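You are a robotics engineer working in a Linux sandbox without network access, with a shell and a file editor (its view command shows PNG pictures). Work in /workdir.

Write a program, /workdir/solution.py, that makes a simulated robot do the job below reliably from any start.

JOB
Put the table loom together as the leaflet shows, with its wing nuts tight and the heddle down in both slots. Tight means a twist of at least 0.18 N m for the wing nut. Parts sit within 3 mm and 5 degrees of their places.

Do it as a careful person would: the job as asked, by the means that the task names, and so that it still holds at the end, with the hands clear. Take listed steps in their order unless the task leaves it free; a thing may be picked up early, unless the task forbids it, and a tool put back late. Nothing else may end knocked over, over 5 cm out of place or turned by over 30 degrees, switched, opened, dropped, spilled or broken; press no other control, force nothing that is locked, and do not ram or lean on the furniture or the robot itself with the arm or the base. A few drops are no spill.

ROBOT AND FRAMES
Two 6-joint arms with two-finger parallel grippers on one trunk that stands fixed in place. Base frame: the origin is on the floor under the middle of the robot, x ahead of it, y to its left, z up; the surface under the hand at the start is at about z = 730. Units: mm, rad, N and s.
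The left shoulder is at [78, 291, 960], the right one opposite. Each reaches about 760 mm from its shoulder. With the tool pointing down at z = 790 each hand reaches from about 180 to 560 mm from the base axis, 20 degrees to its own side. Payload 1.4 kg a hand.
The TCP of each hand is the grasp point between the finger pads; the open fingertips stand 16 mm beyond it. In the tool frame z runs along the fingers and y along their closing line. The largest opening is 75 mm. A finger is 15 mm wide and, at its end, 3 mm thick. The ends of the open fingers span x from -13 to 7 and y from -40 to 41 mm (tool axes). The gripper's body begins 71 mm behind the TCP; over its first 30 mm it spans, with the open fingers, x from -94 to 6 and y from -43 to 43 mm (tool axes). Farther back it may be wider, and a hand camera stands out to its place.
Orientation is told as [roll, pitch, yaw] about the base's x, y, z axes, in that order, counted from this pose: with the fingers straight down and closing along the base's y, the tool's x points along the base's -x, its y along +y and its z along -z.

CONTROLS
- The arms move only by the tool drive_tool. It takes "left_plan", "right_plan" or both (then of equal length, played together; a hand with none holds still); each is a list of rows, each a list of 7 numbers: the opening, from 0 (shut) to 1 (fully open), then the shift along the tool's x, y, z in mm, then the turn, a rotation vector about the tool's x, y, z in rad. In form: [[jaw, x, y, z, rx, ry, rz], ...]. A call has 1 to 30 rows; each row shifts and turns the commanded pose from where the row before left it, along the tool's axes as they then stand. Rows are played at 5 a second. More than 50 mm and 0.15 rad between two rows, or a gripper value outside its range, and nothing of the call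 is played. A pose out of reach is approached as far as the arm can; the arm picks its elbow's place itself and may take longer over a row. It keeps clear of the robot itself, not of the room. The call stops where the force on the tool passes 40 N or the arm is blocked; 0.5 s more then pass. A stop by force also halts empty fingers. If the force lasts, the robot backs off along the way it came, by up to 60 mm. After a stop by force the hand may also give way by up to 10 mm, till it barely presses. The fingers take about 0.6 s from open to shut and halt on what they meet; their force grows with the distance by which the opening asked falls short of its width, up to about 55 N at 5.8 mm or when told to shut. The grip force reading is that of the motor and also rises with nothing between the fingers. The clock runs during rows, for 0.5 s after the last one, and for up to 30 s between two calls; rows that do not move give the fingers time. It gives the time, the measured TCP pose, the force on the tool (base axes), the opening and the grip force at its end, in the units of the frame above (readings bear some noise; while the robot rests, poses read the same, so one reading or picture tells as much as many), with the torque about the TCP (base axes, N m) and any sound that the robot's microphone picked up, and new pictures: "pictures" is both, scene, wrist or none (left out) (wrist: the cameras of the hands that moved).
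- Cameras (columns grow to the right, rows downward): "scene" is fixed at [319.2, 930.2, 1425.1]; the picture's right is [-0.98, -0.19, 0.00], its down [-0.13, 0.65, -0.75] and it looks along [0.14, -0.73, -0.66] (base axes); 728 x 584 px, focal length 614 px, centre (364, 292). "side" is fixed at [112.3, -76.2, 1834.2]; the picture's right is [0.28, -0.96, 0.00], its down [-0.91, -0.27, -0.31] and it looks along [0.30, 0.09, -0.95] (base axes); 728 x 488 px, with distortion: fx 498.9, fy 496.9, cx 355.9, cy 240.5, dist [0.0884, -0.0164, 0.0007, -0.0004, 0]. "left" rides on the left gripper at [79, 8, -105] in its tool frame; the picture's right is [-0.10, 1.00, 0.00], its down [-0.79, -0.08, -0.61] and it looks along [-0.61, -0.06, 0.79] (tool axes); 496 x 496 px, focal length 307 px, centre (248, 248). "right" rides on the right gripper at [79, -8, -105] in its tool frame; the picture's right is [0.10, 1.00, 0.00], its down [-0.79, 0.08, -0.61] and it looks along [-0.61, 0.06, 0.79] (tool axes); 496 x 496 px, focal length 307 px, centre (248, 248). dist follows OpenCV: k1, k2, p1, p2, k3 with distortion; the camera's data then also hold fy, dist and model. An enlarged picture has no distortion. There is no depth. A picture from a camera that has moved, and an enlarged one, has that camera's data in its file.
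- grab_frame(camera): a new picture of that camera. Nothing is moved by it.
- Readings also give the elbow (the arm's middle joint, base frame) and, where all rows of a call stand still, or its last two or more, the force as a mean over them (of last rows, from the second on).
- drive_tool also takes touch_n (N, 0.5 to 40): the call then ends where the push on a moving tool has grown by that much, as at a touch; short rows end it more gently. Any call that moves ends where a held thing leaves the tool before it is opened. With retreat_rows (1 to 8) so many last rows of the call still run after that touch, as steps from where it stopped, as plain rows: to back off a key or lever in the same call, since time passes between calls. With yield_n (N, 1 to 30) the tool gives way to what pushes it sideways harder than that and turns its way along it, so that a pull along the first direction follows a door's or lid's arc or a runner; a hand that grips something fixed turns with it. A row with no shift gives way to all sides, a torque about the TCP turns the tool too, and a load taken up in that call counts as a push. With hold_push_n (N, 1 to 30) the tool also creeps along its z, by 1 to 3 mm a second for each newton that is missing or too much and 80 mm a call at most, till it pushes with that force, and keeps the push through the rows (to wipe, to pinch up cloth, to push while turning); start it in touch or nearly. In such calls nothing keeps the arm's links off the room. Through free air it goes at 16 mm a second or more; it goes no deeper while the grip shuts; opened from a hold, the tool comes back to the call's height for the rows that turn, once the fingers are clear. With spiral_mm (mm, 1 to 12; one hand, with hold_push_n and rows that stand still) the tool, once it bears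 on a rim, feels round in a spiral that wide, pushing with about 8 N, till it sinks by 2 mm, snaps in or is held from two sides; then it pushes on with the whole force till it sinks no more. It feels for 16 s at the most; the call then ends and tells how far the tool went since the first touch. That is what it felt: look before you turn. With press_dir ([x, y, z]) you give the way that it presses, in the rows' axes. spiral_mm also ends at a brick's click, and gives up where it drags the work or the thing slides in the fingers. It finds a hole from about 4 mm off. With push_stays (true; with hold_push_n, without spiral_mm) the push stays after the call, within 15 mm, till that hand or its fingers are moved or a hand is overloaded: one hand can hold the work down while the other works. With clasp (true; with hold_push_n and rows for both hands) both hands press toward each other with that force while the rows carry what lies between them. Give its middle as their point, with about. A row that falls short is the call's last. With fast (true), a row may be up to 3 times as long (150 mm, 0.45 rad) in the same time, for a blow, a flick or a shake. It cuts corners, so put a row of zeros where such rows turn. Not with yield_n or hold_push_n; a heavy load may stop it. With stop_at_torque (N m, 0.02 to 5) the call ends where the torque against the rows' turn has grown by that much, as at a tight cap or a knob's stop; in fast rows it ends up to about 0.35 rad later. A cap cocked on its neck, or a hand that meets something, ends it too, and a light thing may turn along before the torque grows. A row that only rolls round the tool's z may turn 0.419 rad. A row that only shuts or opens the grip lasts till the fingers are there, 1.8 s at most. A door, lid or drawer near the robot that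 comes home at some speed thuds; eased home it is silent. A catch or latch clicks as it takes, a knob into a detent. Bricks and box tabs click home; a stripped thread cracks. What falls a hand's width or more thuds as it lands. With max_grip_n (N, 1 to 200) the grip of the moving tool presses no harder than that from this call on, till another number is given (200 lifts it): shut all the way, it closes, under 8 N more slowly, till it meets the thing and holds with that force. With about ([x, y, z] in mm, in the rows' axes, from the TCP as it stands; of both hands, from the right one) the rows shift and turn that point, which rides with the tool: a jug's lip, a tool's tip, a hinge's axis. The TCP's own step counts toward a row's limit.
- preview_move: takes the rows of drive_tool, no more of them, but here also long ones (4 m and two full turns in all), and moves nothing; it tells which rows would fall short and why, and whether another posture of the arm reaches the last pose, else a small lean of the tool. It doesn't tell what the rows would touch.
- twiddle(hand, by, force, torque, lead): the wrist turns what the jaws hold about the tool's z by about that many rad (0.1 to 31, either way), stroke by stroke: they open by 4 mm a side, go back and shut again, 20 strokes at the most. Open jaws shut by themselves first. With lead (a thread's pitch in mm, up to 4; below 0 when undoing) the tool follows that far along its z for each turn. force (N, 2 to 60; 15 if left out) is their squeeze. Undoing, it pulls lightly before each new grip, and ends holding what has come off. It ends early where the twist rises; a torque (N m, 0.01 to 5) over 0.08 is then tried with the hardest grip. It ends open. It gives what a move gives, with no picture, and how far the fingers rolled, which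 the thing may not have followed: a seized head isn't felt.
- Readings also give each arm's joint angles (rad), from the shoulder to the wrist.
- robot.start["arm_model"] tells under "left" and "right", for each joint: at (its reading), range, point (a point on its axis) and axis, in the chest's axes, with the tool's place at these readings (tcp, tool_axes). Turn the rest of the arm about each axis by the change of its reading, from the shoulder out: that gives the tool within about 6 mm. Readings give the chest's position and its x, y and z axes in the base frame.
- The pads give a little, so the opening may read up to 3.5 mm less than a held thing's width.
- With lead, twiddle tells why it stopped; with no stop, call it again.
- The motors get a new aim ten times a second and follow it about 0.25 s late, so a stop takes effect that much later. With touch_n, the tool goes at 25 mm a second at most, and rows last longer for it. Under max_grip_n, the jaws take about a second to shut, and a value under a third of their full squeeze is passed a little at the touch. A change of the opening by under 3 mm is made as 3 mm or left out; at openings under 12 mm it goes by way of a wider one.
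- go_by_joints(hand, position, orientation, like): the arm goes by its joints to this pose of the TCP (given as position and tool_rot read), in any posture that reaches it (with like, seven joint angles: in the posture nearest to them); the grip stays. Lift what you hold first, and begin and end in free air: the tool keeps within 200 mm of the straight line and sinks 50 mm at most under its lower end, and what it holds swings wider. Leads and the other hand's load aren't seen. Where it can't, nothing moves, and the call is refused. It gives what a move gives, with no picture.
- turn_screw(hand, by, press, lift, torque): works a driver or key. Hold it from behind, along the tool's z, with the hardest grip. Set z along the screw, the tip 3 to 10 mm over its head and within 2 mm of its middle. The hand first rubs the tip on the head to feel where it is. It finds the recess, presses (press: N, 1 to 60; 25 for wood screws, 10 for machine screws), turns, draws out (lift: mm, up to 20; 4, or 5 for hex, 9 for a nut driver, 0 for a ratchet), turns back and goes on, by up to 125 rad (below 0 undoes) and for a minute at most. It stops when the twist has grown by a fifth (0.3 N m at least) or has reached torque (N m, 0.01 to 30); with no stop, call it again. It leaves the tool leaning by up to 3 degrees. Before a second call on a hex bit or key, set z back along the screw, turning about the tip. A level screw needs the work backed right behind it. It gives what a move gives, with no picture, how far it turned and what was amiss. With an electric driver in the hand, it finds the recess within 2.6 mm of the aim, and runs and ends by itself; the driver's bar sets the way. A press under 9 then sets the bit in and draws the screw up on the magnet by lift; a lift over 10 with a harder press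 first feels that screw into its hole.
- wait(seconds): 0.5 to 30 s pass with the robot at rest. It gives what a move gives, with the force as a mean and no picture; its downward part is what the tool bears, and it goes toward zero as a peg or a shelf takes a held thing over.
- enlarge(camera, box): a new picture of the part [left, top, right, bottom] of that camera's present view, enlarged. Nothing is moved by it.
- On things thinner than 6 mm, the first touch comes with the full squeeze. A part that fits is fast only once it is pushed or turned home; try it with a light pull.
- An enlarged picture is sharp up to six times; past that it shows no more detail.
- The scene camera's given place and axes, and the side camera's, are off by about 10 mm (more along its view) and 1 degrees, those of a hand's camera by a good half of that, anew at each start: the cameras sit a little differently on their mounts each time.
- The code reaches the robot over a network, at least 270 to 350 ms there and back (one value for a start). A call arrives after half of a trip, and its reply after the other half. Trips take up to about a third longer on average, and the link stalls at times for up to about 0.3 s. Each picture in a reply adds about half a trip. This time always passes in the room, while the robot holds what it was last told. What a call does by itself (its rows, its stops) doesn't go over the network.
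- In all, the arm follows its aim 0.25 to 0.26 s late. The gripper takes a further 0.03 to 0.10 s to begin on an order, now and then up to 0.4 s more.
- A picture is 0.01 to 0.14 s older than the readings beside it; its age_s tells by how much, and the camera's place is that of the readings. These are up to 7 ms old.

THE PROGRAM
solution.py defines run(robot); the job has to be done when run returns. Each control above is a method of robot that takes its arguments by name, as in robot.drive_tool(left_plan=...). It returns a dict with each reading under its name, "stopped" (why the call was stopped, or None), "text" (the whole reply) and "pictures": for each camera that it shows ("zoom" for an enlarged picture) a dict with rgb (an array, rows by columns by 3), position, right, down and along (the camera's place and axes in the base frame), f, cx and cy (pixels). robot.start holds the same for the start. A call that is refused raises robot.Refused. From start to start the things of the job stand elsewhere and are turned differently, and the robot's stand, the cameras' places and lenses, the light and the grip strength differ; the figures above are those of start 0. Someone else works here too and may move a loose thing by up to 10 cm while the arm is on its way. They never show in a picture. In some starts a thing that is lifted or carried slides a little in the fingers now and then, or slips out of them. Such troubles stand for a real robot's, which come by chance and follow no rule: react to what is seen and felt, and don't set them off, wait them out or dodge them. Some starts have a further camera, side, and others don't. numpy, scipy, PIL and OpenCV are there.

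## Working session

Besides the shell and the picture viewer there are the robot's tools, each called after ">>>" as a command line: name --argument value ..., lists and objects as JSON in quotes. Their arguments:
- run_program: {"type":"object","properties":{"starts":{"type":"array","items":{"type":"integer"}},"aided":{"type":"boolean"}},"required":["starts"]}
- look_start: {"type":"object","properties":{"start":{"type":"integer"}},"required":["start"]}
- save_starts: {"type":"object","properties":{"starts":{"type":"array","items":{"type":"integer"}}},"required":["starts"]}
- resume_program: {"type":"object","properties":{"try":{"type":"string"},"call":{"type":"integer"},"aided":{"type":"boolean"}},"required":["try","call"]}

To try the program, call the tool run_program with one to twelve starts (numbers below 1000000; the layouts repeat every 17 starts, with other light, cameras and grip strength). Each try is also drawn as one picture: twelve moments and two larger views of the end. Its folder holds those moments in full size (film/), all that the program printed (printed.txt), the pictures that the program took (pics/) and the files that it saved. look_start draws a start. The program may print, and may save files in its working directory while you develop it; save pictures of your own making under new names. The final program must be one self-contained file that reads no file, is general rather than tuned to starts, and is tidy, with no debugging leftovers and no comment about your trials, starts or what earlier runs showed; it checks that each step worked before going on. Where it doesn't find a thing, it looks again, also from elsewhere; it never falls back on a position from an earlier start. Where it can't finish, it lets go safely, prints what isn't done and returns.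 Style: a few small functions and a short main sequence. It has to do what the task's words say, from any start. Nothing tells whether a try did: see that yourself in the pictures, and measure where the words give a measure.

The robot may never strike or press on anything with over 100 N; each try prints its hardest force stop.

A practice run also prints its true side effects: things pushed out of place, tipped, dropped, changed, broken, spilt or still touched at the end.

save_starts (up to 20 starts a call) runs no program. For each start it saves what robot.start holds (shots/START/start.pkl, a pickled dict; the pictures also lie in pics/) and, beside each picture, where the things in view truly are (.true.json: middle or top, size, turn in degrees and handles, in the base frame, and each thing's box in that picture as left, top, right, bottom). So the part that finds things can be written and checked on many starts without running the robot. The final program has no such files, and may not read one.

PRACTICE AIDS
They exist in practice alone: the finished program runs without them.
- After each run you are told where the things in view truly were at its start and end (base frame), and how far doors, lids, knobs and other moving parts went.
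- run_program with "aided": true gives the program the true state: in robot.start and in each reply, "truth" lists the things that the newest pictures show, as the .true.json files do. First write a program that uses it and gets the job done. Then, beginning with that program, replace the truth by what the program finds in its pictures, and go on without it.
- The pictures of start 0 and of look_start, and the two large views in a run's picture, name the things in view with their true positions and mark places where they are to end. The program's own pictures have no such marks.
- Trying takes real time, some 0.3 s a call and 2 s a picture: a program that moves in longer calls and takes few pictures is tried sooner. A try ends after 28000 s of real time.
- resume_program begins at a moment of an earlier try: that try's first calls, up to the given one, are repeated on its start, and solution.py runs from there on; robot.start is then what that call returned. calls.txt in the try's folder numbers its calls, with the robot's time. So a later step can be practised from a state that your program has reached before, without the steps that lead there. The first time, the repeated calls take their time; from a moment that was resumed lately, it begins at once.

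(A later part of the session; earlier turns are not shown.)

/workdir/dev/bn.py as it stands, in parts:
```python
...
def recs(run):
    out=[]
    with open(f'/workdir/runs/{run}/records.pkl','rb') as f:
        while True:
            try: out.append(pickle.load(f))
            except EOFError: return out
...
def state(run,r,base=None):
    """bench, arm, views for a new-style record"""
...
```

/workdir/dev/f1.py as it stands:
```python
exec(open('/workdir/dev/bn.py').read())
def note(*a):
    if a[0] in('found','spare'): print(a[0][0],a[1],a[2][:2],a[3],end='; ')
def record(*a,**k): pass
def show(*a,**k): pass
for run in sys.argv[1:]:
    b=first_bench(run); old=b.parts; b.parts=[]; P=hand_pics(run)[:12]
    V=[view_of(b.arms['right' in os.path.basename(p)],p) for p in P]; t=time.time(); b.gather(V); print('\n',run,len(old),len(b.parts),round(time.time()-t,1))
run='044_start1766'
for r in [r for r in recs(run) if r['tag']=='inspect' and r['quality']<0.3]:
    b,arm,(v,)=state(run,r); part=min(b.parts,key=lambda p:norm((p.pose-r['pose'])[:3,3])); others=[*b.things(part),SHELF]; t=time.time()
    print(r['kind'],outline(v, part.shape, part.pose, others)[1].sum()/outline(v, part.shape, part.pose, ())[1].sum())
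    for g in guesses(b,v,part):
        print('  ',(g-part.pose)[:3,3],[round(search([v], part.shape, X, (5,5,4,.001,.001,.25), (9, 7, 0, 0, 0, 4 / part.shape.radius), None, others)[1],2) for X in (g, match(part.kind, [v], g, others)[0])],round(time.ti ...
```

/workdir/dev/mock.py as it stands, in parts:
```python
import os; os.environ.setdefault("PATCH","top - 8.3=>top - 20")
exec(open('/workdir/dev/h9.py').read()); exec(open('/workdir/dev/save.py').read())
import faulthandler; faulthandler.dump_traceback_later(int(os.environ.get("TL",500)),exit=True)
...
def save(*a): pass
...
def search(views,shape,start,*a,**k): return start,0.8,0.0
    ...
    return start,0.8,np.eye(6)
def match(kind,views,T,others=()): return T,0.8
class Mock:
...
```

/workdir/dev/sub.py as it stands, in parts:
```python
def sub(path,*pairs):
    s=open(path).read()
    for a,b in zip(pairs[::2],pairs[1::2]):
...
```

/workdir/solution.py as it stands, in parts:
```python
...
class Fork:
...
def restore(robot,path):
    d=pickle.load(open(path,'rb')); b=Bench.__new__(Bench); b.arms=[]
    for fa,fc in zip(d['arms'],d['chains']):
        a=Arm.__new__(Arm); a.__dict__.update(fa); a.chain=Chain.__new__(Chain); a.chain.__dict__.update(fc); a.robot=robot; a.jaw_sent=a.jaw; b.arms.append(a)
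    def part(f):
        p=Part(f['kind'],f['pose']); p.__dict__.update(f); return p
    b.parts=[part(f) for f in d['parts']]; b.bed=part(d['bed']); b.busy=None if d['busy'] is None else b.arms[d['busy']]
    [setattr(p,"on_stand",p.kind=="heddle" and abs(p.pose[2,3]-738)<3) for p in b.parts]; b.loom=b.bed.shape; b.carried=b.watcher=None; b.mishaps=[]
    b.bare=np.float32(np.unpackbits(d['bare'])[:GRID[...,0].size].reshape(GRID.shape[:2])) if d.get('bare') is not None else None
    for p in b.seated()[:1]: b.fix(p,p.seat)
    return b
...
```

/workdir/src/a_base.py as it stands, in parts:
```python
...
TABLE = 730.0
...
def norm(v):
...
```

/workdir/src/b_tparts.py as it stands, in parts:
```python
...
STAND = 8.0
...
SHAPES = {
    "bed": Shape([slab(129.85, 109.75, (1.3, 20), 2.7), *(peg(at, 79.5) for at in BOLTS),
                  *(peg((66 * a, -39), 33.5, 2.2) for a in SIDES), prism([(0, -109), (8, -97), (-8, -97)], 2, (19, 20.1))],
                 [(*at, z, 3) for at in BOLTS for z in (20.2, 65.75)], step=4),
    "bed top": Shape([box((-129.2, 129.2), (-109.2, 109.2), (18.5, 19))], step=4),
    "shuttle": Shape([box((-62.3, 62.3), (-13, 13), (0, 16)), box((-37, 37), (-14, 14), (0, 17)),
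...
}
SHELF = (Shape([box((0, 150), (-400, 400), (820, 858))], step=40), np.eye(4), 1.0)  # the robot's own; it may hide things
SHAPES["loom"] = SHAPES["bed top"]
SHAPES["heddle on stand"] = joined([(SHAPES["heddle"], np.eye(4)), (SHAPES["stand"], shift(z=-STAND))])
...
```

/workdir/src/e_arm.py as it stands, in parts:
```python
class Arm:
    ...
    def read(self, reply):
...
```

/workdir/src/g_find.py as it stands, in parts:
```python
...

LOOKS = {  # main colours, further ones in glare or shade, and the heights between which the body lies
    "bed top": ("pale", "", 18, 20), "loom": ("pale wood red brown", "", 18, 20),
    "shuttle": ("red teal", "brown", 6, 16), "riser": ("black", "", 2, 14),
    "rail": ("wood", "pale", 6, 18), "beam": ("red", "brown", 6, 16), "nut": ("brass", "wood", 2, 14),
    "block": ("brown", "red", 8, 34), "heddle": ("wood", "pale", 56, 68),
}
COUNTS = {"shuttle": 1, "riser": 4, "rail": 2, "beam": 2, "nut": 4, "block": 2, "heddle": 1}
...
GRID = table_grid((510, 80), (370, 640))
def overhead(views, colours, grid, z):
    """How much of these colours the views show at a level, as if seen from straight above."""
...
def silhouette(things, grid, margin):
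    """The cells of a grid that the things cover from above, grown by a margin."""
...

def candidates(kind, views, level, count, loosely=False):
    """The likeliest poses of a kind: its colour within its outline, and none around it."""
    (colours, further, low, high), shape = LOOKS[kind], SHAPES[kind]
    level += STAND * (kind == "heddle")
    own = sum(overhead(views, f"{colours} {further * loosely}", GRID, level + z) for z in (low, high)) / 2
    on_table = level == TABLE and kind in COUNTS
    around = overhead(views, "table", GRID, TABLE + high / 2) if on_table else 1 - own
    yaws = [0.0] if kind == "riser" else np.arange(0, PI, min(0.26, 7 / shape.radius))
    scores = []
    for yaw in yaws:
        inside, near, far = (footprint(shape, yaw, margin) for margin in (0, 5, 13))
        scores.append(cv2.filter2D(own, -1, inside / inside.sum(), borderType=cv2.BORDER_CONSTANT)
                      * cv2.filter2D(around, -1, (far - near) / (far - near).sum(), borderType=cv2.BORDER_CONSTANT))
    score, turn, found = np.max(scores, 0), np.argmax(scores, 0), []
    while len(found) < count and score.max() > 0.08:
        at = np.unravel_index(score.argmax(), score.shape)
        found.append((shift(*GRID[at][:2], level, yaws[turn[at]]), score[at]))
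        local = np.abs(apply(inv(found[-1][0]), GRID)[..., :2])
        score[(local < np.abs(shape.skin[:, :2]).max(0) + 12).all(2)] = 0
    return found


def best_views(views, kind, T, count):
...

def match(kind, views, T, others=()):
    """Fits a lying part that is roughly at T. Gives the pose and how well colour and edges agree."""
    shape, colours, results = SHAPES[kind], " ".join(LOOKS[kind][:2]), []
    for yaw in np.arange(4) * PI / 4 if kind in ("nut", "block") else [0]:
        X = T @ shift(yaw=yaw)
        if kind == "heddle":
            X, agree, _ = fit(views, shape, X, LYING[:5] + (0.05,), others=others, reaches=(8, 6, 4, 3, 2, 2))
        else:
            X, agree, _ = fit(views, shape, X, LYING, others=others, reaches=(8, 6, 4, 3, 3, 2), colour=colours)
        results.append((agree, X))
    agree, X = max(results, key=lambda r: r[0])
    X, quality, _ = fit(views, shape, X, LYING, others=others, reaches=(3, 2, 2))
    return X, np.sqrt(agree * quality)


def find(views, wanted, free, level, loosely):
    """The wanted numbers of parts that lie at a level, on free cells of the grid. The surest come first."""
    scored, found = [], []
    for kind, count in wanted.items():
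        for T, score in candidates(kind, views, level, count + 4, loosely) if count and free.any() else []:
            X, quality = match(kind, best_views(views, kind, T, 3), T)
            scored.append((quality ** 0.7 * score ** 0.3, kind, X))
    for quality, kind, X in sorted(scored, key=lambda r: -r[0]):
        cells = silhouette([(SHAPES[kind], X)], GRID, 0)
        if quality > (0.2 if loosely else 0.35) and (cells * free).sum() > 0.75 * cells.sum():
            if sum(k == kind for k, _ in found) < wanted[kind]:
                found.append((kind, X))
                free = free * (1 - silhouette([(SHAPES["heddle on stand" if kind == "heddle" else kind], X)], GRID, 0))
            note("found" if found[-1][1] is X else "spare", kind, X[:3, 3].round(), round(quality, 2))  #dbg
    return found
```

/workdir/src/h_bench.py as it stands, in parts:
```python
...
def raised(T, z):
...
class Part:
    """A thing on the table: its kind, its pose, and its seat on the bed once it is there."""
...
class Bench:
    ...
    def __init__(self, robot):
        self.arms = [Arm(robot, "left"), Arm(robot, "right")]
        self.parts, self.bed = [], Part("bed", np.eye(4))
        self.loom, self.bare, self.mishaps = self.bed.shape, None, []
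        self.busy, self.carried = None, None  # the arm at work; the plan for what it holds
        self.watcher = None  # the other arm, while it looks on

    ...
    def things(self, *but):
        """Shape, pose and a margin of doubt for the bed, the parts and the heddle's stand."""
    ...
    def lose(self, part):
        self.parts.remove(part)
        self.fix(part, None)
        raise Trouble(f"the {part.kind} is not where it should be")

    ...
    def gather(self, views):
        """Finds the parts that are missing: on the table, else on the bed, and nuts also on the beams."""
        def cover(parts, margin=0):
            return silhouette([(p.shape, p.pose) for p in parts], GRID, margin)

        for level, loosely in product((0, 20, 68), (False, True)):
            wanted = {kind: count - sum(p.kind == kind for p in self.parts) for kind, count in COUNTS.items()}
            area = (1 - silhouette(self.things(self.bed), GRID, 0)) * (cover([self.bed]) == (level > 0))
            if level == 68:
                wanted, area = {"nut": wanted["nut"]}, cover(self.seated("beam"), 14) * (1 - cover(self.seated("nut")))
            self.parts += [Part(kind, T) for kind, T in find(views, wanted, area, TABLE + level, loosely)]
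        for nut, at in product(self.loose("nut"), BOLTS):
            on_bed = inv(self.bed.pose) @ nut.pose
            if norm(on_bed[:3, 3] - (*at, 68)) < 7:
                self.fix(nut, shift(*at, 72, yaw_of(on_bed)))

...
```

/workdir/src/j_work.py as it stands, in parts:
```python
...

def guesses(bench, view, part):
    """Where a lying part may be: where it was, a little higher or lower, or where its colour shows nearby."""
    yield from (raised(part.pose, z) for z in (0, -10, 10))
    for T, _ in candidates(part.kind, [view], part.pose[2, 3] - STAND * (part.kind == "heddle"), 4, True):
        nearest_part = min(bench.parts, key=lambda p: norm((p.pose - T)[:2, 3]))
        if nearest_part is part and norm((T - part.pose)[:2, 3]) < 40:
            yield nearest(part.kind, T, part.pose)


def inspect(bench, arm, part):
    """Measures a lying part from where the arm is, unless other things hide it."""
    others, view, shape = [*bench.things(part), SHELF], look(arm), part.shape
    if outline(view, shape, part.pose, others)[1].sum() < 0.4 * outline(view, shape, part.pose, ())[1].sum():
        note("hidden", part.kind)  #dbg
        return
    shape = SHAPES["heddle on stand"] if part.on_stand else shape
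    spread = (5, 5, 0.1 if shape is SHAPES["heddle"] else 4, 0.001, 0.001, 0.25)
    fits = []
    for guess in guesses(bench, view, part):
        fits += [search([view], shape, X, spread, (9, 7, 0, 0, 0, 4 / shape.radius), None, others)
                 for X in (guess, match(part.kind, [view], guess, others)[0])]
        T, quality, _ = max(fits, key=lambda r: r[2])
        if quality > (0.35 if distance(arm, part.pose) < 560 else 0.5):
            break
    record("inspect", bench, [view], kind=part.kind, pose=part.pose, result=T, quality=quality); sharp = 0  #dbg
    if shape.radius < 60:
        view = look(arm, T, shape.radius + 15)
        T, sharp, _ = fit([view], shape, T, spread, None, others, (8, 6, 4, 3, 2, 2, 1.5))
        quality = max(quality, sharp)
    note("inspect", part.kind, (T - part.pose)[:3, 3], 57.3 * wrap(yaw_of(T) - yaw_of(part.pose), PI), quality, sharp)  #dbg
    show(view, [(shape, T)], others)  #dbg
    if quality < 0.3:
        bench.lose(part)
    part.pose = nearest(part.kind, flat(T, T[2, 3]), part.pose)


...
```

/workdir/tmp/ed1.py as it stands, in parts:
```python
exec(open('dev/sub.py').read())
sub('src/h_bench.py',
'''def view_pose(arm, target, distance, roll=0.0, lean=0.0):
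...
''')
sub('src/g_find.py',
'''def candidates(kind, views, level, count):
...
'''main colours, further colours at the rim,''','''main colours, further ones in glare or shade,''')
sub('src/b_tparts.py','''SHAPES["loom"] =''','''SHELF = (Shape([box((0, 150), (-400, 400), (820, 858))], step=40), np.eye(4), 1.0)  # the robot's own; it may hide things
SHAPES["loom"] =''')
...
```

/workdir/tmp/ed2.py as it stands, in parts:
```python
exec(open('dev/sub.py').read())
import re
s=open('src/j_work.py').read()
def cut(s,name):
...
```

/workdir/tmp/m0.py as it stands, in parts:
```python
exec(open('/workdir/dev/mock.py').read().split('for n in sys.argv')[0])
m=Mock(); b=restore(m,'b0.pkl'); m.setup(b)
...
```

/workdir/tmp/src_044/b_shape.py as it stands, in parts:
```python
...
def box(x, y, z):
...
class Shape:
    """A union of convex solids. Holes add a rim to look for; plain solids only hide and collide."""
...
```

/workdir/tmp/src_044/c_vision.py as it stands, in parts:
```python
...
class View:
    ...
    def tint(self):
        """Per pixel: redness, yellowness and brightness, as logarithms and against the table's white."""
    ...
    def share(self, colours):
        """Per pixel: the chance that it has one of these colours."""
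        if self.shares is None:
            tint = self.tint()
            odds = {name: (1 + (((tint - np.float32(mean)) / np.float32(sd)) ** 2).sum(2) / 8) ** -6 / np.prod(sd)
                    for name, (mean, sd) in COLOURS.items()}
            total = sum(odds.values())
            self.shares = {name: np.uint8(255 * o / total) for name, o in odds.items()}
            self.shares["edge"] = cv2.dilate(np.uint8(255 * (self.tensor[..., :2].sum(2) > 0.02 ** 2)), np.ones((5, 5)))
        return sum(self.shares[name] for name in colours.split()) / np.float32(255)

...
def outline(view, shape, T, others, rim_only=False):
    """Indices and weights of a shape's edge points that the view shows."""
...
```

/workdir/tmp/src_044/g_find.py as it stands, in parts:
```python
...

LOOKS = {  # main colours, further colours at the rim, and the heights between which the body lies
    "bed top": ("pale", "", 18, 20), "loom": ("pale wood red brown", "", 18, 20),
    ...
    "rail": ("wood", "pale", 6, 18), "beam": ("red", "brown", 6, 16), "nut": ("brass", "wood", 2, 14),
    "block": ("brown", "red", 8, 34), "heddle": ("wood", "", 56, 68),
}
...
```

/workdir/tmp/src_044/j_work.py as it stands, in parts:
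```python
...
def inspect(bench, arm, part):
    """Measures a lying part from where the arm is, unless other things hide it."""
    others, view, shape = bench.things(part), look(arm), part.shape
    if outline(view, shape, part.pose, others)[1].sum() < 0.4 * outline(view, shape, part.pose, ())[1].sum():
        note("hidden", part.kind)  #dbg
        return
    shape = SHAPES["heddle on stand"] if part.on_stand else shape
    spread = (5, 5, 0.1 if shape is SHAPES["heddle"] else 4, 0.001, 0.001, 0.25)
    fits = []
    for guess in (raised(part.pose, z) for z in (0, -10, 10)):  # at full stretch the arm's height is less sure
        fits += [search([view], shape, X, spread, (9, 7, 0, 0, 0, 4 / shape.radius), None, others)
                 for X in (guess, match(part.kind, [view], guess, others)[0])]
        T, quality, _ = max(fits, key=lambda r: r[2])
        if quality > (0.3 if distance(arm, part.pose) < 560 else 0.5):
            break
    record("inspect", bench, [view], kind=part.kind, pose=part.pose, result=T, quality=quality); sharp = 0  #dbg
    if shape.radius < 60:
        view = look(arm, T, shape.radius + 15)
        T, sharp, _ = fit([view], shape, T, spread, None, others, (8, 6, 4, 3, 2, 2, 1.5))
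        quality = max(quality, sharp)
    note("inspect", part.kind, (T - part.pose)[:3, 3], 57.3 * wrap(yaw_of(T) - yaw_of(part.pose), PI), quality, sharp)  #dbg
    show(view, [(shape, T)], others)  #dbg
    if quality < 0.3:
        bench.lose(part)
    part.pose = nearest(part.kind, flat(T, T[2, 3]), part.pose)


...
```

View /workdir/tmp/a.png

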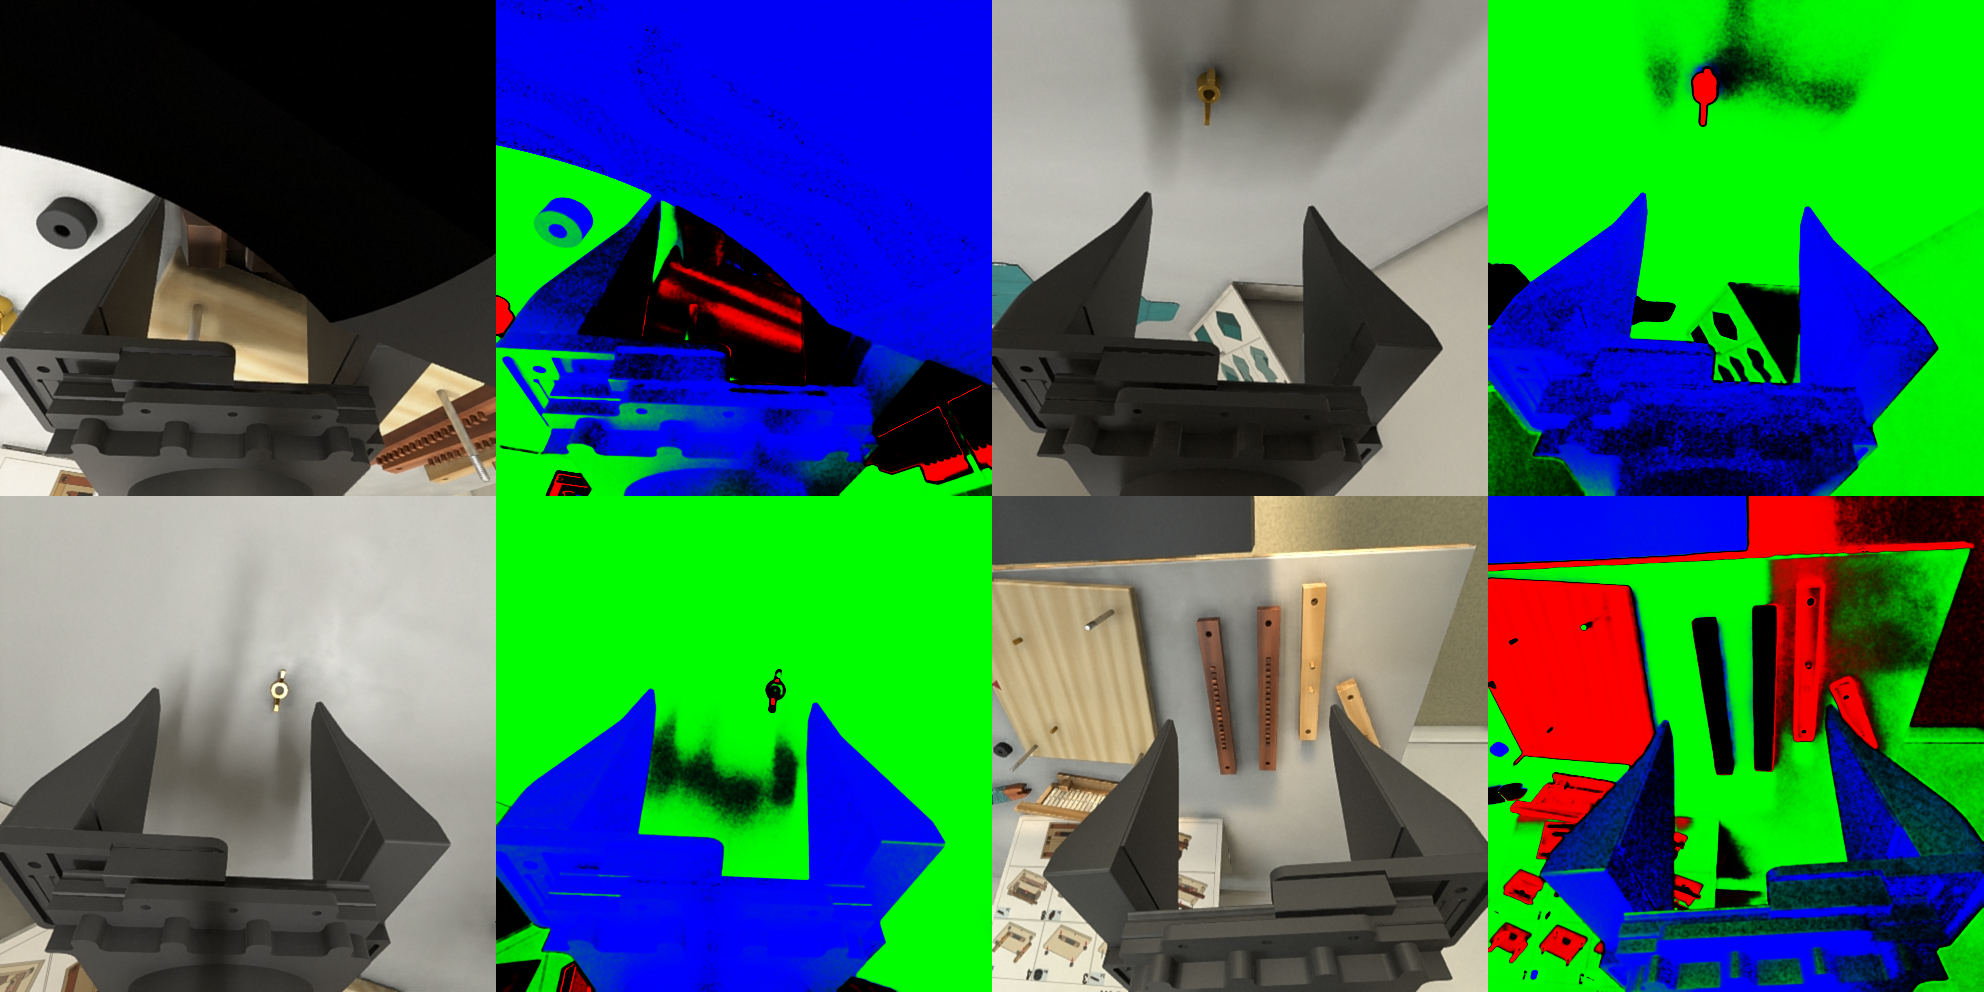

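```bash
cd /workdir; python - <<'EOF'
exec(open('dev/sub.py').read())
import re
sub('src/b_tparts.py','''SHELF = (Shape([box((0, 150), (-400, 400), (820, 858))], step=40), np.eye(4), 1.0)  # the robot's own; it may hide things
''','')
s=open('src/j_work.py').read(); a=s.index('def guesses'); b=s.index('def inspect'); open('src/j_work.py','w').write(s[:a]+s[b:])
sub('src/j_work.py','''    others, view, shape = [*bench.things(part), SHELF], look(arm), part.shape
    if outline(view, shape, part.pose, others)[1].sum() < 0.4 * outline(view, shape, part.pose, ())[1].sum():
''','''    others, view, shape = bench.things(part), look(arm), part.shape
    shown, whole = (outline(view, shape, part.pose, hiding)[1].sum() for hiding in (others, ()))
    if shown < 0.4 * whole or (view.rgb[:300].max(2) < 12).mean() > 0.3:  # the robot's own body may darken the lens
''',
'''    spread = (5, 5, 0.1 if shape is SHAPES["heddle"] else 4, 0.001, 0.001, 0.25)
    fits = []
    for guess in guesses(bench, view, part):
        fits += [search([view], shape, X, spread, (9, 7, 0, 0, 0, 4 / shape.radius), None, others)
''','''    fits = []
    for z, span in (0, 8), (-10, 8), (10, 8), (0, 32):  # at full stretch the arm's place is less sure
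        guess, spread = raised(part.pose, z), (0.6 * span, 0.6 * span, 0.1 if shape is SHAPES["heddle"] else 4, 0.001, 0.001, 0.25)
        fits += [search([view], shape, X, spread, (span, span, 0, 0, 0, 4 / shape.radius), None, others)
''')
sub('src/c_vision.py','''            self.shares["edge"] =''','''            self.shares["warm"] = np.uint8(255 * np.clip(tint[..., :2].sum(2) / 0.7, 0, 1))
            self.shares["edge"] =''')
s=open('src/g_find.py').read(); a=s.index('def find('); 
open('src/g_find.py','w').write(s[:a]+'''def find(views, wanted, free, level, least, phantoms):
    """The wanted numbers of parts that lie at a level, on free cells of the grid, if seen at least that well.

    Where little is asked, they are also sought by mere warmth of colour, as tinted light calls for.
    Phantoms are places where a part has been sought in vain.
    """
    scored, found = [], []
    for kind, colours in product(wanted, (None, "warm")[:1 + (least < 0.3)]):
        for T, score in candidates(kind, views, level, wanted[kind] + 4, free, colours) if wanted[kind] else []:
            X, quality = match(kind, best_views(views, kind, T, 3), T, (), colours)
            vain = sum(p.kind == kind and norm((p.pose - X)[:2, 3]) < 25 for p in phantoms)
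            scored.append((quality ** 0.7 * score ** 0.3 * 0.85 ** vain, kind, X))
    for quality, kind, X in sorted(scored, key=lambda r: -r[0]):
        cells = silhouette([(SHAPES["heddle on stand" if kind == "heddle" else kind], X)], GRID, 0)
        if quality > least and (cells * free).sum() > 0.75 * cells.sum():
            if sum(k == kind for k, _ in found) < wanted[kind]:
                found.append((kind, X))
                free = free * (1 - cells)
            note("found" if found[-1][1] is X else "spare", kind, X[:3, 3].round(), round(quality, 2))  #dbg
    return found


''')
sub('src/g_find.py','''def candidates(kind, views, level, count, loosely=False):
    """The likeliest poses of a kind: its colour within its outline, and none around it."""
    (colours, further, low, high), shape = LOOKS[kind], SHAPES[kind]
    level += STAND * (kind == "heddle")
    own = sum(overhead(views, f"{colours} {further * loosely}", GRID, level + z) for z in (low, high)) / 2
    on_table = level == TABLE and kind in COUNTS
''','''def candidates(kind, views, level, count, free=1, colours=None):
    """The likeliest poses of a kind: its colour within its outline, and none around it."""
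    (main, _, low, high), shape = LOOKS[kind], SHAPES[kind]
    level += STAND * (kind == "heddle")
    own = sum(overhead(views, colours or main, GRID, level + z) for z in (low, high)) / 2
    on_table = level == TABLE and kind in COUNTS and not colours
''','''cv2.filter2D(own, -1, inside''','''cv2.filter2D(own * free, -1, inside''',
'''def match(kind, views, T, others=()):''','''def match(kind, views, T, others=(), colours=None):''',
'''SHAPES[kind], " ".join(LOOKS[kind][:2]), []''','''SHAPES[kind], colours or " ".join(LOOKS[kind][:2]), []''',
'''"heddle": ("wood", "pale", 56, 68)''','''"heddle": ("wood", "", 56, 68)''','''main colours, further ones in glare or shade,''','''main colours, further colours at the rim,''')
sub('src/h_bench.py','''for level, loosely in product((0, 20, 68), (False, True)):''','''for least, level in product((0.38, 0.2), (0, 20, 68)):''',
'''            self.parts += [Part(kind, T) for kind, T in find(views, wanted, area, TABLE + level, loosely)]''',
'''            self.parts += [Part(*found) for found in find(views, wanted, area, TABLE + level, least, self.phantoms)]''',
'''self.loom, self.bare, self.mishaps = self.bed.shape, None, []''','''self.loom, self.bare, self.mishaps, self.phantoms = self.bed.shape, None, [], []''',
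'''        self.parts.remove(part)
''','''        self.parts.remove(part)
        self.phantoms.append(part)
''')
sub('dev/save.py','b.mishaps=[]','b.mishaps=[]; b.phantoms=[]')
sub('dev/mock.py','def match(kind,views,T,others=()):','def match(kind,views,T,others=(),c=None):')
s=open('dev/f1.py').read(); s=s[:s.index("run='044_start1766'")]
s+='''run='044_start1766'
def note(*a): print(*a)
for r in [r for r in recs(run) if r['tag']=='inspect' and r['quality']<0.3]:
    b,arm,(v,)=state(run,r); part=min(b.parts,key=lambda p:norm((p.pose-r['pose'])[:3,3])); t=time.time()
    def look(*a): return v
    try: inspect(b,arm,part)
    except Trouble as e: print(e)
    print(round(time.time()-t,1))
'''
open('dev/f1.py','w').write(s)
EOF
python dev/f1.py 044_start1753 044_start1764 044_start1763; python dev/sh.py 044_start1766 "PLAN|inspect" 110 | grep -A1 "PLAN.*right" | grep -v "^--" | cut -c1-110 | head -40
```

```text
f riser [437.  -1.] 0.6; f beam [357. 375.] 0.58; f riser [382. -48.] 0.58; f beam [347. 442.] 0.57; f heddle [534. 145.] 0.55; f riser [ 480. -216.] 0.53; f block [307. -26.] 0.53; f nut [219. -18.] 0.47; f riser [ 400. -242.] 0.46; f shuttle [550. -82.] 0.45; f block [ 388. -134.] 0.43; f nut [226. -78.] 0.43; s heddle [313. 487.] 0.4; f rail [305. 495.] 0.49; f rail [413. 587.] 0.46; f nut [ 204. -163.] 0.37; f nut [ 263. -283.] 0.34; s rail [581. 170.] 0.21; 
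 044_start1753 16 16 20.3
f beam [563. 272.] 0.68; f beam [536. 336.] 0.65; f heddle [693.  70.] 0.63; f riser [ 495. -413.] 0.61; f shuttle [ 648. -221.] 0.61; f rail [620. 473.] 0.61; f riser [376.  72.] 0.57; f rail [524. 389.] 0.57; f riser [ 456. -364.] 0.56; f riser [ 798. -232.] 0.55; f block [ 494. -258.] 0.55; f block [ 509. -143.] 0.46; f nut [ 422. -296.] 0.45; f nut [375. -29.] 0.39; f nut [ 444. -161.] 0.36; f nut [447. -91.] 0.33; s nut [325. 531.] 0.24; s nut [324. 494.] 0.22; s nut [767. 177.] 0.21; 
 044_start1764 16 16 15.6
f rail [509. 482.] 0.63; f rail [524. 565.] 0.63; f heddle [647. 206.] 0.58; f beam [463. 379.] 0.57; f beam [473. 325.] 0.56; f riser [624.  19.] 0.54; f block [353. -68.] 0.52; f shuttle [ 646. -205.] 0.5; f nut [402. -63.] 0.49; f riser [ 499. -236.] 0.47; f block [ 568. -139.] 0.46; f nut [450. -70.] 0.45; f riser [ 455. -159.] 0.42; f nut [554. -50.] 0.41; f riser [ 424. -273.] 0.4; f nut [ 388. -136.] 0.36; s nut [ 268. -529.] 0.25; s nut [ 268. -498.] 0.24; s nut [270. 575.] 0.23; s nut [269. 541.] 0.22; 
 044_start1763 16 16 14.3
hidden block
0.0
inspect shuttle [20.7   4.09 -1.2 ] 1.4756738700179335 0.6536275308950182 0
1.8
inspect nut [-32.75  15.56 -12.55] 0.10654821761491053 0.23625579025637003 0.21008147906261002
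the nut is not where it should be
2.0
inspect nut [-18.54  -8.34 -10.03] -2.349209916604432 0.41013193086258226 0.41013193086258226
1.9
23 [sNone] PLAN block right [234. -23.] [ 320. -140.  730.] 0.31 0.19 call 52 t 7625.99
24 [sNone] inspect block [-0.49  1.88 -0.85] -0.41 0.65 0.65
49 [s2] PLAN block right [235. -22.] [ 300. -160.  730.] 0.3 0.45 call 98 t 7721.74
50 [s2] inspect block [ 1.16  0.98 -1.3 ] 0.4 0.72 0.66
62 [s5] PLAN shuttle right [ 555. -185.] [343.  93. 750.] 0.22 0.51 call 118 t 7760.75
63 [s5] inspect shuttle [ 8.16  1.6  -4.57] -0.25 0.69 0
91 [s8] PLAN shuttle right [ 517. -203.] [343.  92. 750.] 0.22 0.3 call 161 t 7839.53
92 [s8] inspect shuttle [ 3.7  -0.15 -5.46] -0.04 0.73 0
141 [s21] PLAN riser right [ 451. -366.] [297. -14. 750.] 0.0 0.02 call 217 t 7936.54
142 [s21] inspect riser [ 1.46  0.55 -2.25] -7.81 0.72 0.51
167 [s26] PLAN riser right [ 424. -207.] [466. -11. 750.] 0.45 0.46 call 250 t 7986.34
168 [s26] inspect riser [ 1.17  1.07 -2.18] 12.34 0.7 0.58
299 [s58] PLAN nut right [ 316. -401.] [298. -15. 804.] 0.0 0.02 call 392 t 8252.14
300 [s58] inspect nut [ 0.89  0.1  -3.99] -0.78 0.66 0.58
475 [s101] PLAN nut right [ 431. -144.] [469. -12. 804.] 0.45 0.47 call 555 t 8824.11
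476 [s101] inspect nut [-2.65  5.72 -6.04] -5.14 0.67 0.54
581 [s126] PLAN nut right [ 582. -293.] [295. 195. 804.] 0.68 1.19 call 653 t 9150.77
582 [s126] inspect nut [ -0.13   0.06 -10.09] -3.25 0.01 0.01
591 [s127] PLAN nut right [ 582. -292.] [295. 197. 804.] 0.6 1.52 call 695 t 9226.25
592 [s127] inspect nut [-7.14 -5.99 -0.89] -82.57 0.14 0.01
```

```bash
cd /workdir; wc -l src/*.py; cat src/a_base.py src/a_debug.py src/b_shape.py src/b_tparts.py
```

```text
   88 src/a_base.py
   13 src/a_debug.py
  100 src/b_shape.py
   52 src/b_tparts.py
  184 src/c_vision.py
   63 src/d_chain.py
  123 src/e_arm.py
   63 src/f_calib.py
  115 src/g_find.py
  287 src/h_bench.py
  154 src/i_plan.py
  333 src/j_work.py
  112 src/k_nuts.py
  110 src/l_far.py
   78 src/m_main.py
 1875 total
"""Puts the table loom together.

Both hand cameras find the parts by colour and measure them by fitting their outlines.
Views of the bed calibrate the arms. Each part is then picked, lined up by sight, put
in its place and checked. Units: mm, rad, N. A pose is a 4 x 4 matrix in the base frame.
"""
from contextlib import suppress
from functools import cache
from itertools import islice, product

import cv2
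import numpy as np
from scipy.optimize import least_squares, linear_sum_assignment
from scipy.spatial import ConvexHull
from scipy.spatial.distance import cdist
from scipy.spatial.transform import Rotation

TABLE = 730.0
PI = np.pi
DOWN = np.diag([-1.0, 1.0, -1.0])


class Trouble(Exception):
    """A step did not work out."""


# ---------------------------------------------------------------- poses

def rot(v):
    return cv2.Rodrigues(np.asarray(v, float))[0]


def rotvec(T):
    return Rotation.from_matrix(T[:3, :3]).as_rotvec()


def frame(p=(0, 0, 0), R=np.eye(3)):
    T = np.eye(4)
    T[:3, :3], T[:3, 3] = R, p
    return T


def shift(x=0.0, y=0.0, z=0.0, yaw=0.0):
    return frame((x, y, z), rot((0, 0, yaw)))


def inv(T):
    return frame(-T[:3, :3].T @ T[:3, 3], T[:3, :3].T)


def apply(T, p):
    return np.asarray(p, float) @ T[:3, :3].T + T[:3, 3]


def twist(d):
    return frame(d[:3], rot(d[3:]))


def untwist(T):
    return np.r_[T[:3, 3], rotvec(T)]


def wrap(angle, period=2 * PI):
    return (angle + period / 2) % period - period / 2


def yaw_of(T):
    return np.arctan2(T[1, 0], T[0, 0])


def norm(v):
    return np.linalg.norm(v, axis=-1)


def tool_pose(p, yaw, tilt=0.0):
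    """Fingers down, the camera looking toward yaw; tilt swings the fingers that way too."""
    return frame(p, rot((0, 0, yaw)) @ rot((0, -tilt, 0)) @ DOWN)


def camera_pose(picture):
    axes = np.array([picture["right"], picture["down"], picture["along"]]).T
    return frame(picture["position"], Rotation.from_matrix(axes).as_matrix())


def between(A, B, t):
    return frame(A[:3, 3] + t * (B[:3, 3] - A[:3, 3]), A[:3, :3] @ rot(t * rotvec(inv(A) @ B)))


import pickle, time  #dbg
np.set_printoptions(precision=2, suppress=True, linewidth=200)  #dbg
NOTES = []; QS = []  #dbg
def note(*a):  #dbg
    NOTES.append(' '.join(str(np.round(x, 2)) if isinstance(x, (float, np.floating)) else str(x) for x in a))  #dbg
    open('notes.txt', 'a').write(NOTES[-1] + '\n')  #dbg
DEG = np.array([1, 1, 1, 57.3, 57.3, 57.3]); SHOWN = [0]; SNAPS = [0]; GRASP = [np.eye(4)]  #dbg
def show(view, items, others=(), scale=1):  #dbg
    img = view.rgb.copy()  #dbg
    for k, (shape, T) in enumerate(items):  #dbg
        i, w = outline(view, shape, T, [*(o for o in others if o[0] is not shape), *hand_of(view, shape)])  #dbg
        for u in view.project(apply(T, shape.points[i])): cv2.circle(img, tuple(np.rint(u * 8).astype(int)), 4, [(0, 255, 0), (255, 0, 255), (0, 255, 255)][k % 3], -1, cv2.LINE_AA, 3)  #dbg
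    SHOWN[0] += 1; cv2.imwrite(f'show_{SHOWN[0]:03d}.jpg', img[..., ::-1], [1, 93]); note('  show', SHOWN[0])  #dbg
# ---------------------------------------------------------------- shapes

def box(x, y, z):
    return np.array(list(product(x, y, z)), float)


def prism(outline, axis, span):
    return np.array([np.insert(np.array(p, float), axis, s) for p in outline for s in span])


def lathe(profile, at=(0, 0), sides=16):
    angles = np.arange(sides) * 2 * PI / sides
    return np.array([(at[0] + r * np.cos(a), at[1] + r * np.sin(a), z) for r, z in profile for a in angles])


def slab(x, y, z, radius):
    """A box about the z axis whose upper and lower edges are rounded."""
    insets = radius * (1 - np.cos(np.arange(4) * PI / 6))
    return np.vstack([box((a - x, x - a), (a - y, y - a), (z[0] + b, z[1] - b)) for a, b in zip(insets, insets[::-1])])


def peg(at, top, radius=2.95):
    return lathe([(radius, 2), (radius, top - 2.5), (0.65 * radius, top)], at, 12)


def solid_edges(corners, step):
    """Face planes of a convex solid and points on its edges: place, direction, two normals, weight."""
    hull, rows = ConvexHull(corners), []
    normals = hull.equations[:, :3]
    for i, (triangle, neighbours) in enumerate(zip(hull.simplices, hull.neighbors)):
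        for k, j in enumerate(neighbours):
            if j > i and normals[i] @ normals[j] < 0.9999:
                a, b = corners[np.delete(triangle, k)]
                length = norm(b - a)
                count = max(1, round(length / step))
                rows += [np.r_[a + (b - a) * (t + 0.5) / count, (b - a) / length, normals[i], normals[j],
                               min(1, length / step)] for t in range(count)]
    return np.unique(hull.equations.round(4), axis=0), np.array(rows)


class Shape:
    """A union of convex solids. Holes add a rim to look for; plain solids only hide and collide."""

    def __init__(self, solids, holes=(), plain=(), step=3.0):
        self.solids, self.makeup = [*solids, *plain], (solids, holes, plain)
        self.planes, edges = zip(*(solid_edges(s, step) for s in self.solids))
        self.skin = np.vstack([e[:, :3] for e in edges])
        self.radius = norm(self.skin).max()
        rows = [self.uncovered(e, k) for k, e in enumerate(edges[:len(solids)])]
        angles = np.arange(16) * PI / 8
        c, s, o = np.cos(angles), np.sin(angles), np.zeros(16)
        rows += [np.c_[x + r * c, y + r * s, z + o, -s, c, o, o, o, o + 1, o, o, o - 1, o + 1] for x, y, z, r in holes]
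        self.points, self.along, self.left, self.right, weight = np.split(np.vstack(rows), [3, 6, 9, 12], axis=1)
        self.weight, self.sharp = weight[:, 0], (self.left * self.right).sum(1) < 0.8

    def uncovered(self, e, own):
        for P in self.planes[:own] + self.planes[own + 1:]:
            depth = e[:, :3] @ P[:, :3].T + P[:, 3]
            parallel = np.maximum(e[:, 6:9] @ P[:, :3].T, e[:, 9:12] @ P[:, :3].T) > 0.9
            flush = ((np.abs(depth) < 0.02) & parallel).any(1)
            e = e[depth.max(1) > np.where(flush, 0.02, -0.02)]
        return e

    def hides(self, eye, points, margin=0.0):
        ray = points - eye
        hit, end = np.zeros(len(points), bool), 1 - 1 / norm(ray)
        for P in self.planes:
            rate = ray @ P[:, :3].T
            t = (margin - P[:, :3] @ eye - P[:, 3]) / np.where(np.abs(rate) < 1e-9, 1e-9, rate)
            enter, leave = np.where(rate < 0, t, 0).max(1), np.where(rate >= 0, t, np.inf).min(1)
            hit |= enter < np.minimum(leave - 1e-3, end)
        return hit

    def distance(self, points, far=30.0):
        """Least distance of the points from this shape, at most far; negative inside."""
        best = far
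        for corners, P in zip(self.solids, self.planes):
            near = points[((points > corners.min(0) - best) & (points < corners.max(0) + best)).all(1)]
            if len(near):
                best = min(best, (near @ P[:, :3].T + P[:, 3]).max(1).min())
        return best


def joined(items):
    """One shape made of several, each at its pose."""
    solids, holes, plain = [], [], []
    for shape, T in items:
        solids += [apply(T, s) for s in shape.makeup[0]]
        holes += [(*apply(T, h[:3]), h[3]) for h in shape.makeup[1]]
        plain += [apply(T, s) for s in shape.makeup[2]]
    return Shape(solids, holes, plain, step=4)


def clearance(a, A, b, B):
    D = inv(A) @ B
    if norm(D[:3, 3]) > a.radius + b.radius + 30:
        return 30.0
    return min(a.distance(apply(D, b.skin)), b.distance(apply(inv(D), a.skin)))


SIDES = (-1, 1)
STAND = 8.0
BOLTS = [(105 * a, 85 * b) for a in SIDES for b in SIDES]
WINGS = [prism([(5 * a, 0.9), (11.9 * a, 3.2), (16.5 * a, 11.1), (15.4 * a, 18), (10.6 * a, 18), (5.5 * a, 9.5)],
               1, (-1.66, 1.66)) for a in SIDES]
SHAPES = {
    "bed": Shape([slab(129.85, 109.75, (1.3, 20), 2.7), *(peg(at, 79.5) for at in BOLTS),
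                  *(peg((66 * a, -39), 33.5, 2.2) for a in SIDES), prism([(0, -109), (8, -97), (-8, -97)], 2, (19, 20.1))],
                 [(*at, z, 3) for at in BOLTS for z in (20.2, 65.75)], step=4),
    "bed top": Shape([box((-129.2, 129.2), (-109.2, 109.2), (18.5, 19))], step=4),
    "shuttle": Shape([box((-62.3, 62.3), (-13, 13), (0, 16)), box((-37, 37), (-14, 14), (0, 17)),
                      *(prism([(58 * a, 3.6 * b), (58 * a, 13 * b), (66 * a, 13 * b), (77.5 * a, 9.2 * b), (77.5 * a, 5 * b)],
                              2, (0, 16)) for a in SIDES for b in SIDES)], step=2.5),
    "riser": Shape([lathe([(11.5, 0), (12, 0.5), (12, 13.5), (11.5, 14)], sides=32)], [(0, 0, 13.8, 3.7)], step=2),
    "rail": Shape([box((-99.8, 99.8), (-11.9, 11.9), (0, 17.8)), *(peg((16 * a, 0), 32) for a in SIDES)],
                  [(85 * a, 0, 17.8, 3.55) for a in SIDES]),
    "beam": Shape([box((-120, 120), (-13, 13), (0, 16))], [(105 * a, 0, 16, 3.55) for a in SIDES],
                  [box((-66, 66), (-2.8, 2.8), (15, 22.5))]),
    "nut": Shape([lathe([(7.5, 0), (6.6, 9.8)], sides=24), *WINGS], [(0, 0, 9.8, 3.3)], step=1.2),
    "wing": Shape(WINGS[:1], step=1.2),
    "block": Shape([box((-25, 25), (-11, 11), (0, 28)),
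                    *(prism([(4.6 * a, 27), (25 * a, 27), (25 * a, 28), (20 * a, 42), (7 * a, 42), (4.6 * a, 39)],
                            1, (-11, 11)) for a in SIDES)], step=2),
    "heddle": Shape([box((-115.7, 115.7), (-3.8, 3.8), (51.3, 68)), box((-84, 84), (-3.8, 3.8), (0.7, 10)),
                     *(box((83.1 * a, 90.8 * a), (-3.8, 3.8), (0.7, 52)) for a in SIDES)],
                    plain=[box((-84, 84), (-1, 1), (1, 52))]),
    "stand": Shape([slab(79.5, 24.5, (0, 8), 3)], plain=[box((-70, 70), (-17, 17), (7, 26))]),
}
SHAPES["loom"] = SHAPES["bed top"]
SHAPES["heddle on stand"] = joined([(SHAPES["heddle"], np.eye(4)), (SHAPES["stand"], shift(z=-STAND))])


@cache
def hand_shape(gap, with_camera=False):
    """The gripper in its tool frame: two fingers, their racks and the body."""
    tip = [(5.8, 0, 14.7), (5.5, 2.9, 14.7), (-4.9, 0, 14.7), (-4.9, 2.9, 14.7), (-17.3, 0, 0.9)]
    waist = [(6.9, 0.4, -12.9), (6.4, 7.4, -12.9), (-27.8, 0.4, -12.9), (-23.8, 5.9, -12.9)]
    root = [(9.2, 1.5, -46.1), (7.3, 20.4, -46.1), (-53.8, 1.5, -46.1), (-45.8, 16.3, -46.1)]
    heel = [(10, 1.5, -58), (8, 23, -58), (-60, 1.5, -58), (-60, 23, -58)]
    parts = [[np.array([(x, s * (gap / 2 + y), z) for x, y, z in part]) for s in SIDES]
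             for part in (tip + waist, waist + root, root + heel)]
    wide = max(45, gap / 2 + 30)
    body = [box((-94, 8), (-wide, wide), (-101, -57)), box((-80, -8), (-36, 36), (-200, -100))]
    camera = [prism([(91, -101), (72, -116), (105, -119), (86, -134)], 1, (-22, 22)), box((-9, 85), (-14, 14), (-134, -118))]
    return Shape(parts[0] + parts[1], plain=parts[2] + body + camera * with_camera, step=2.5)


def hand_of(view, shape):
    hand = hand_shape(round(view.gap))
    return [] if shape is hand else [(hand, view.tool, 1.0)]
```

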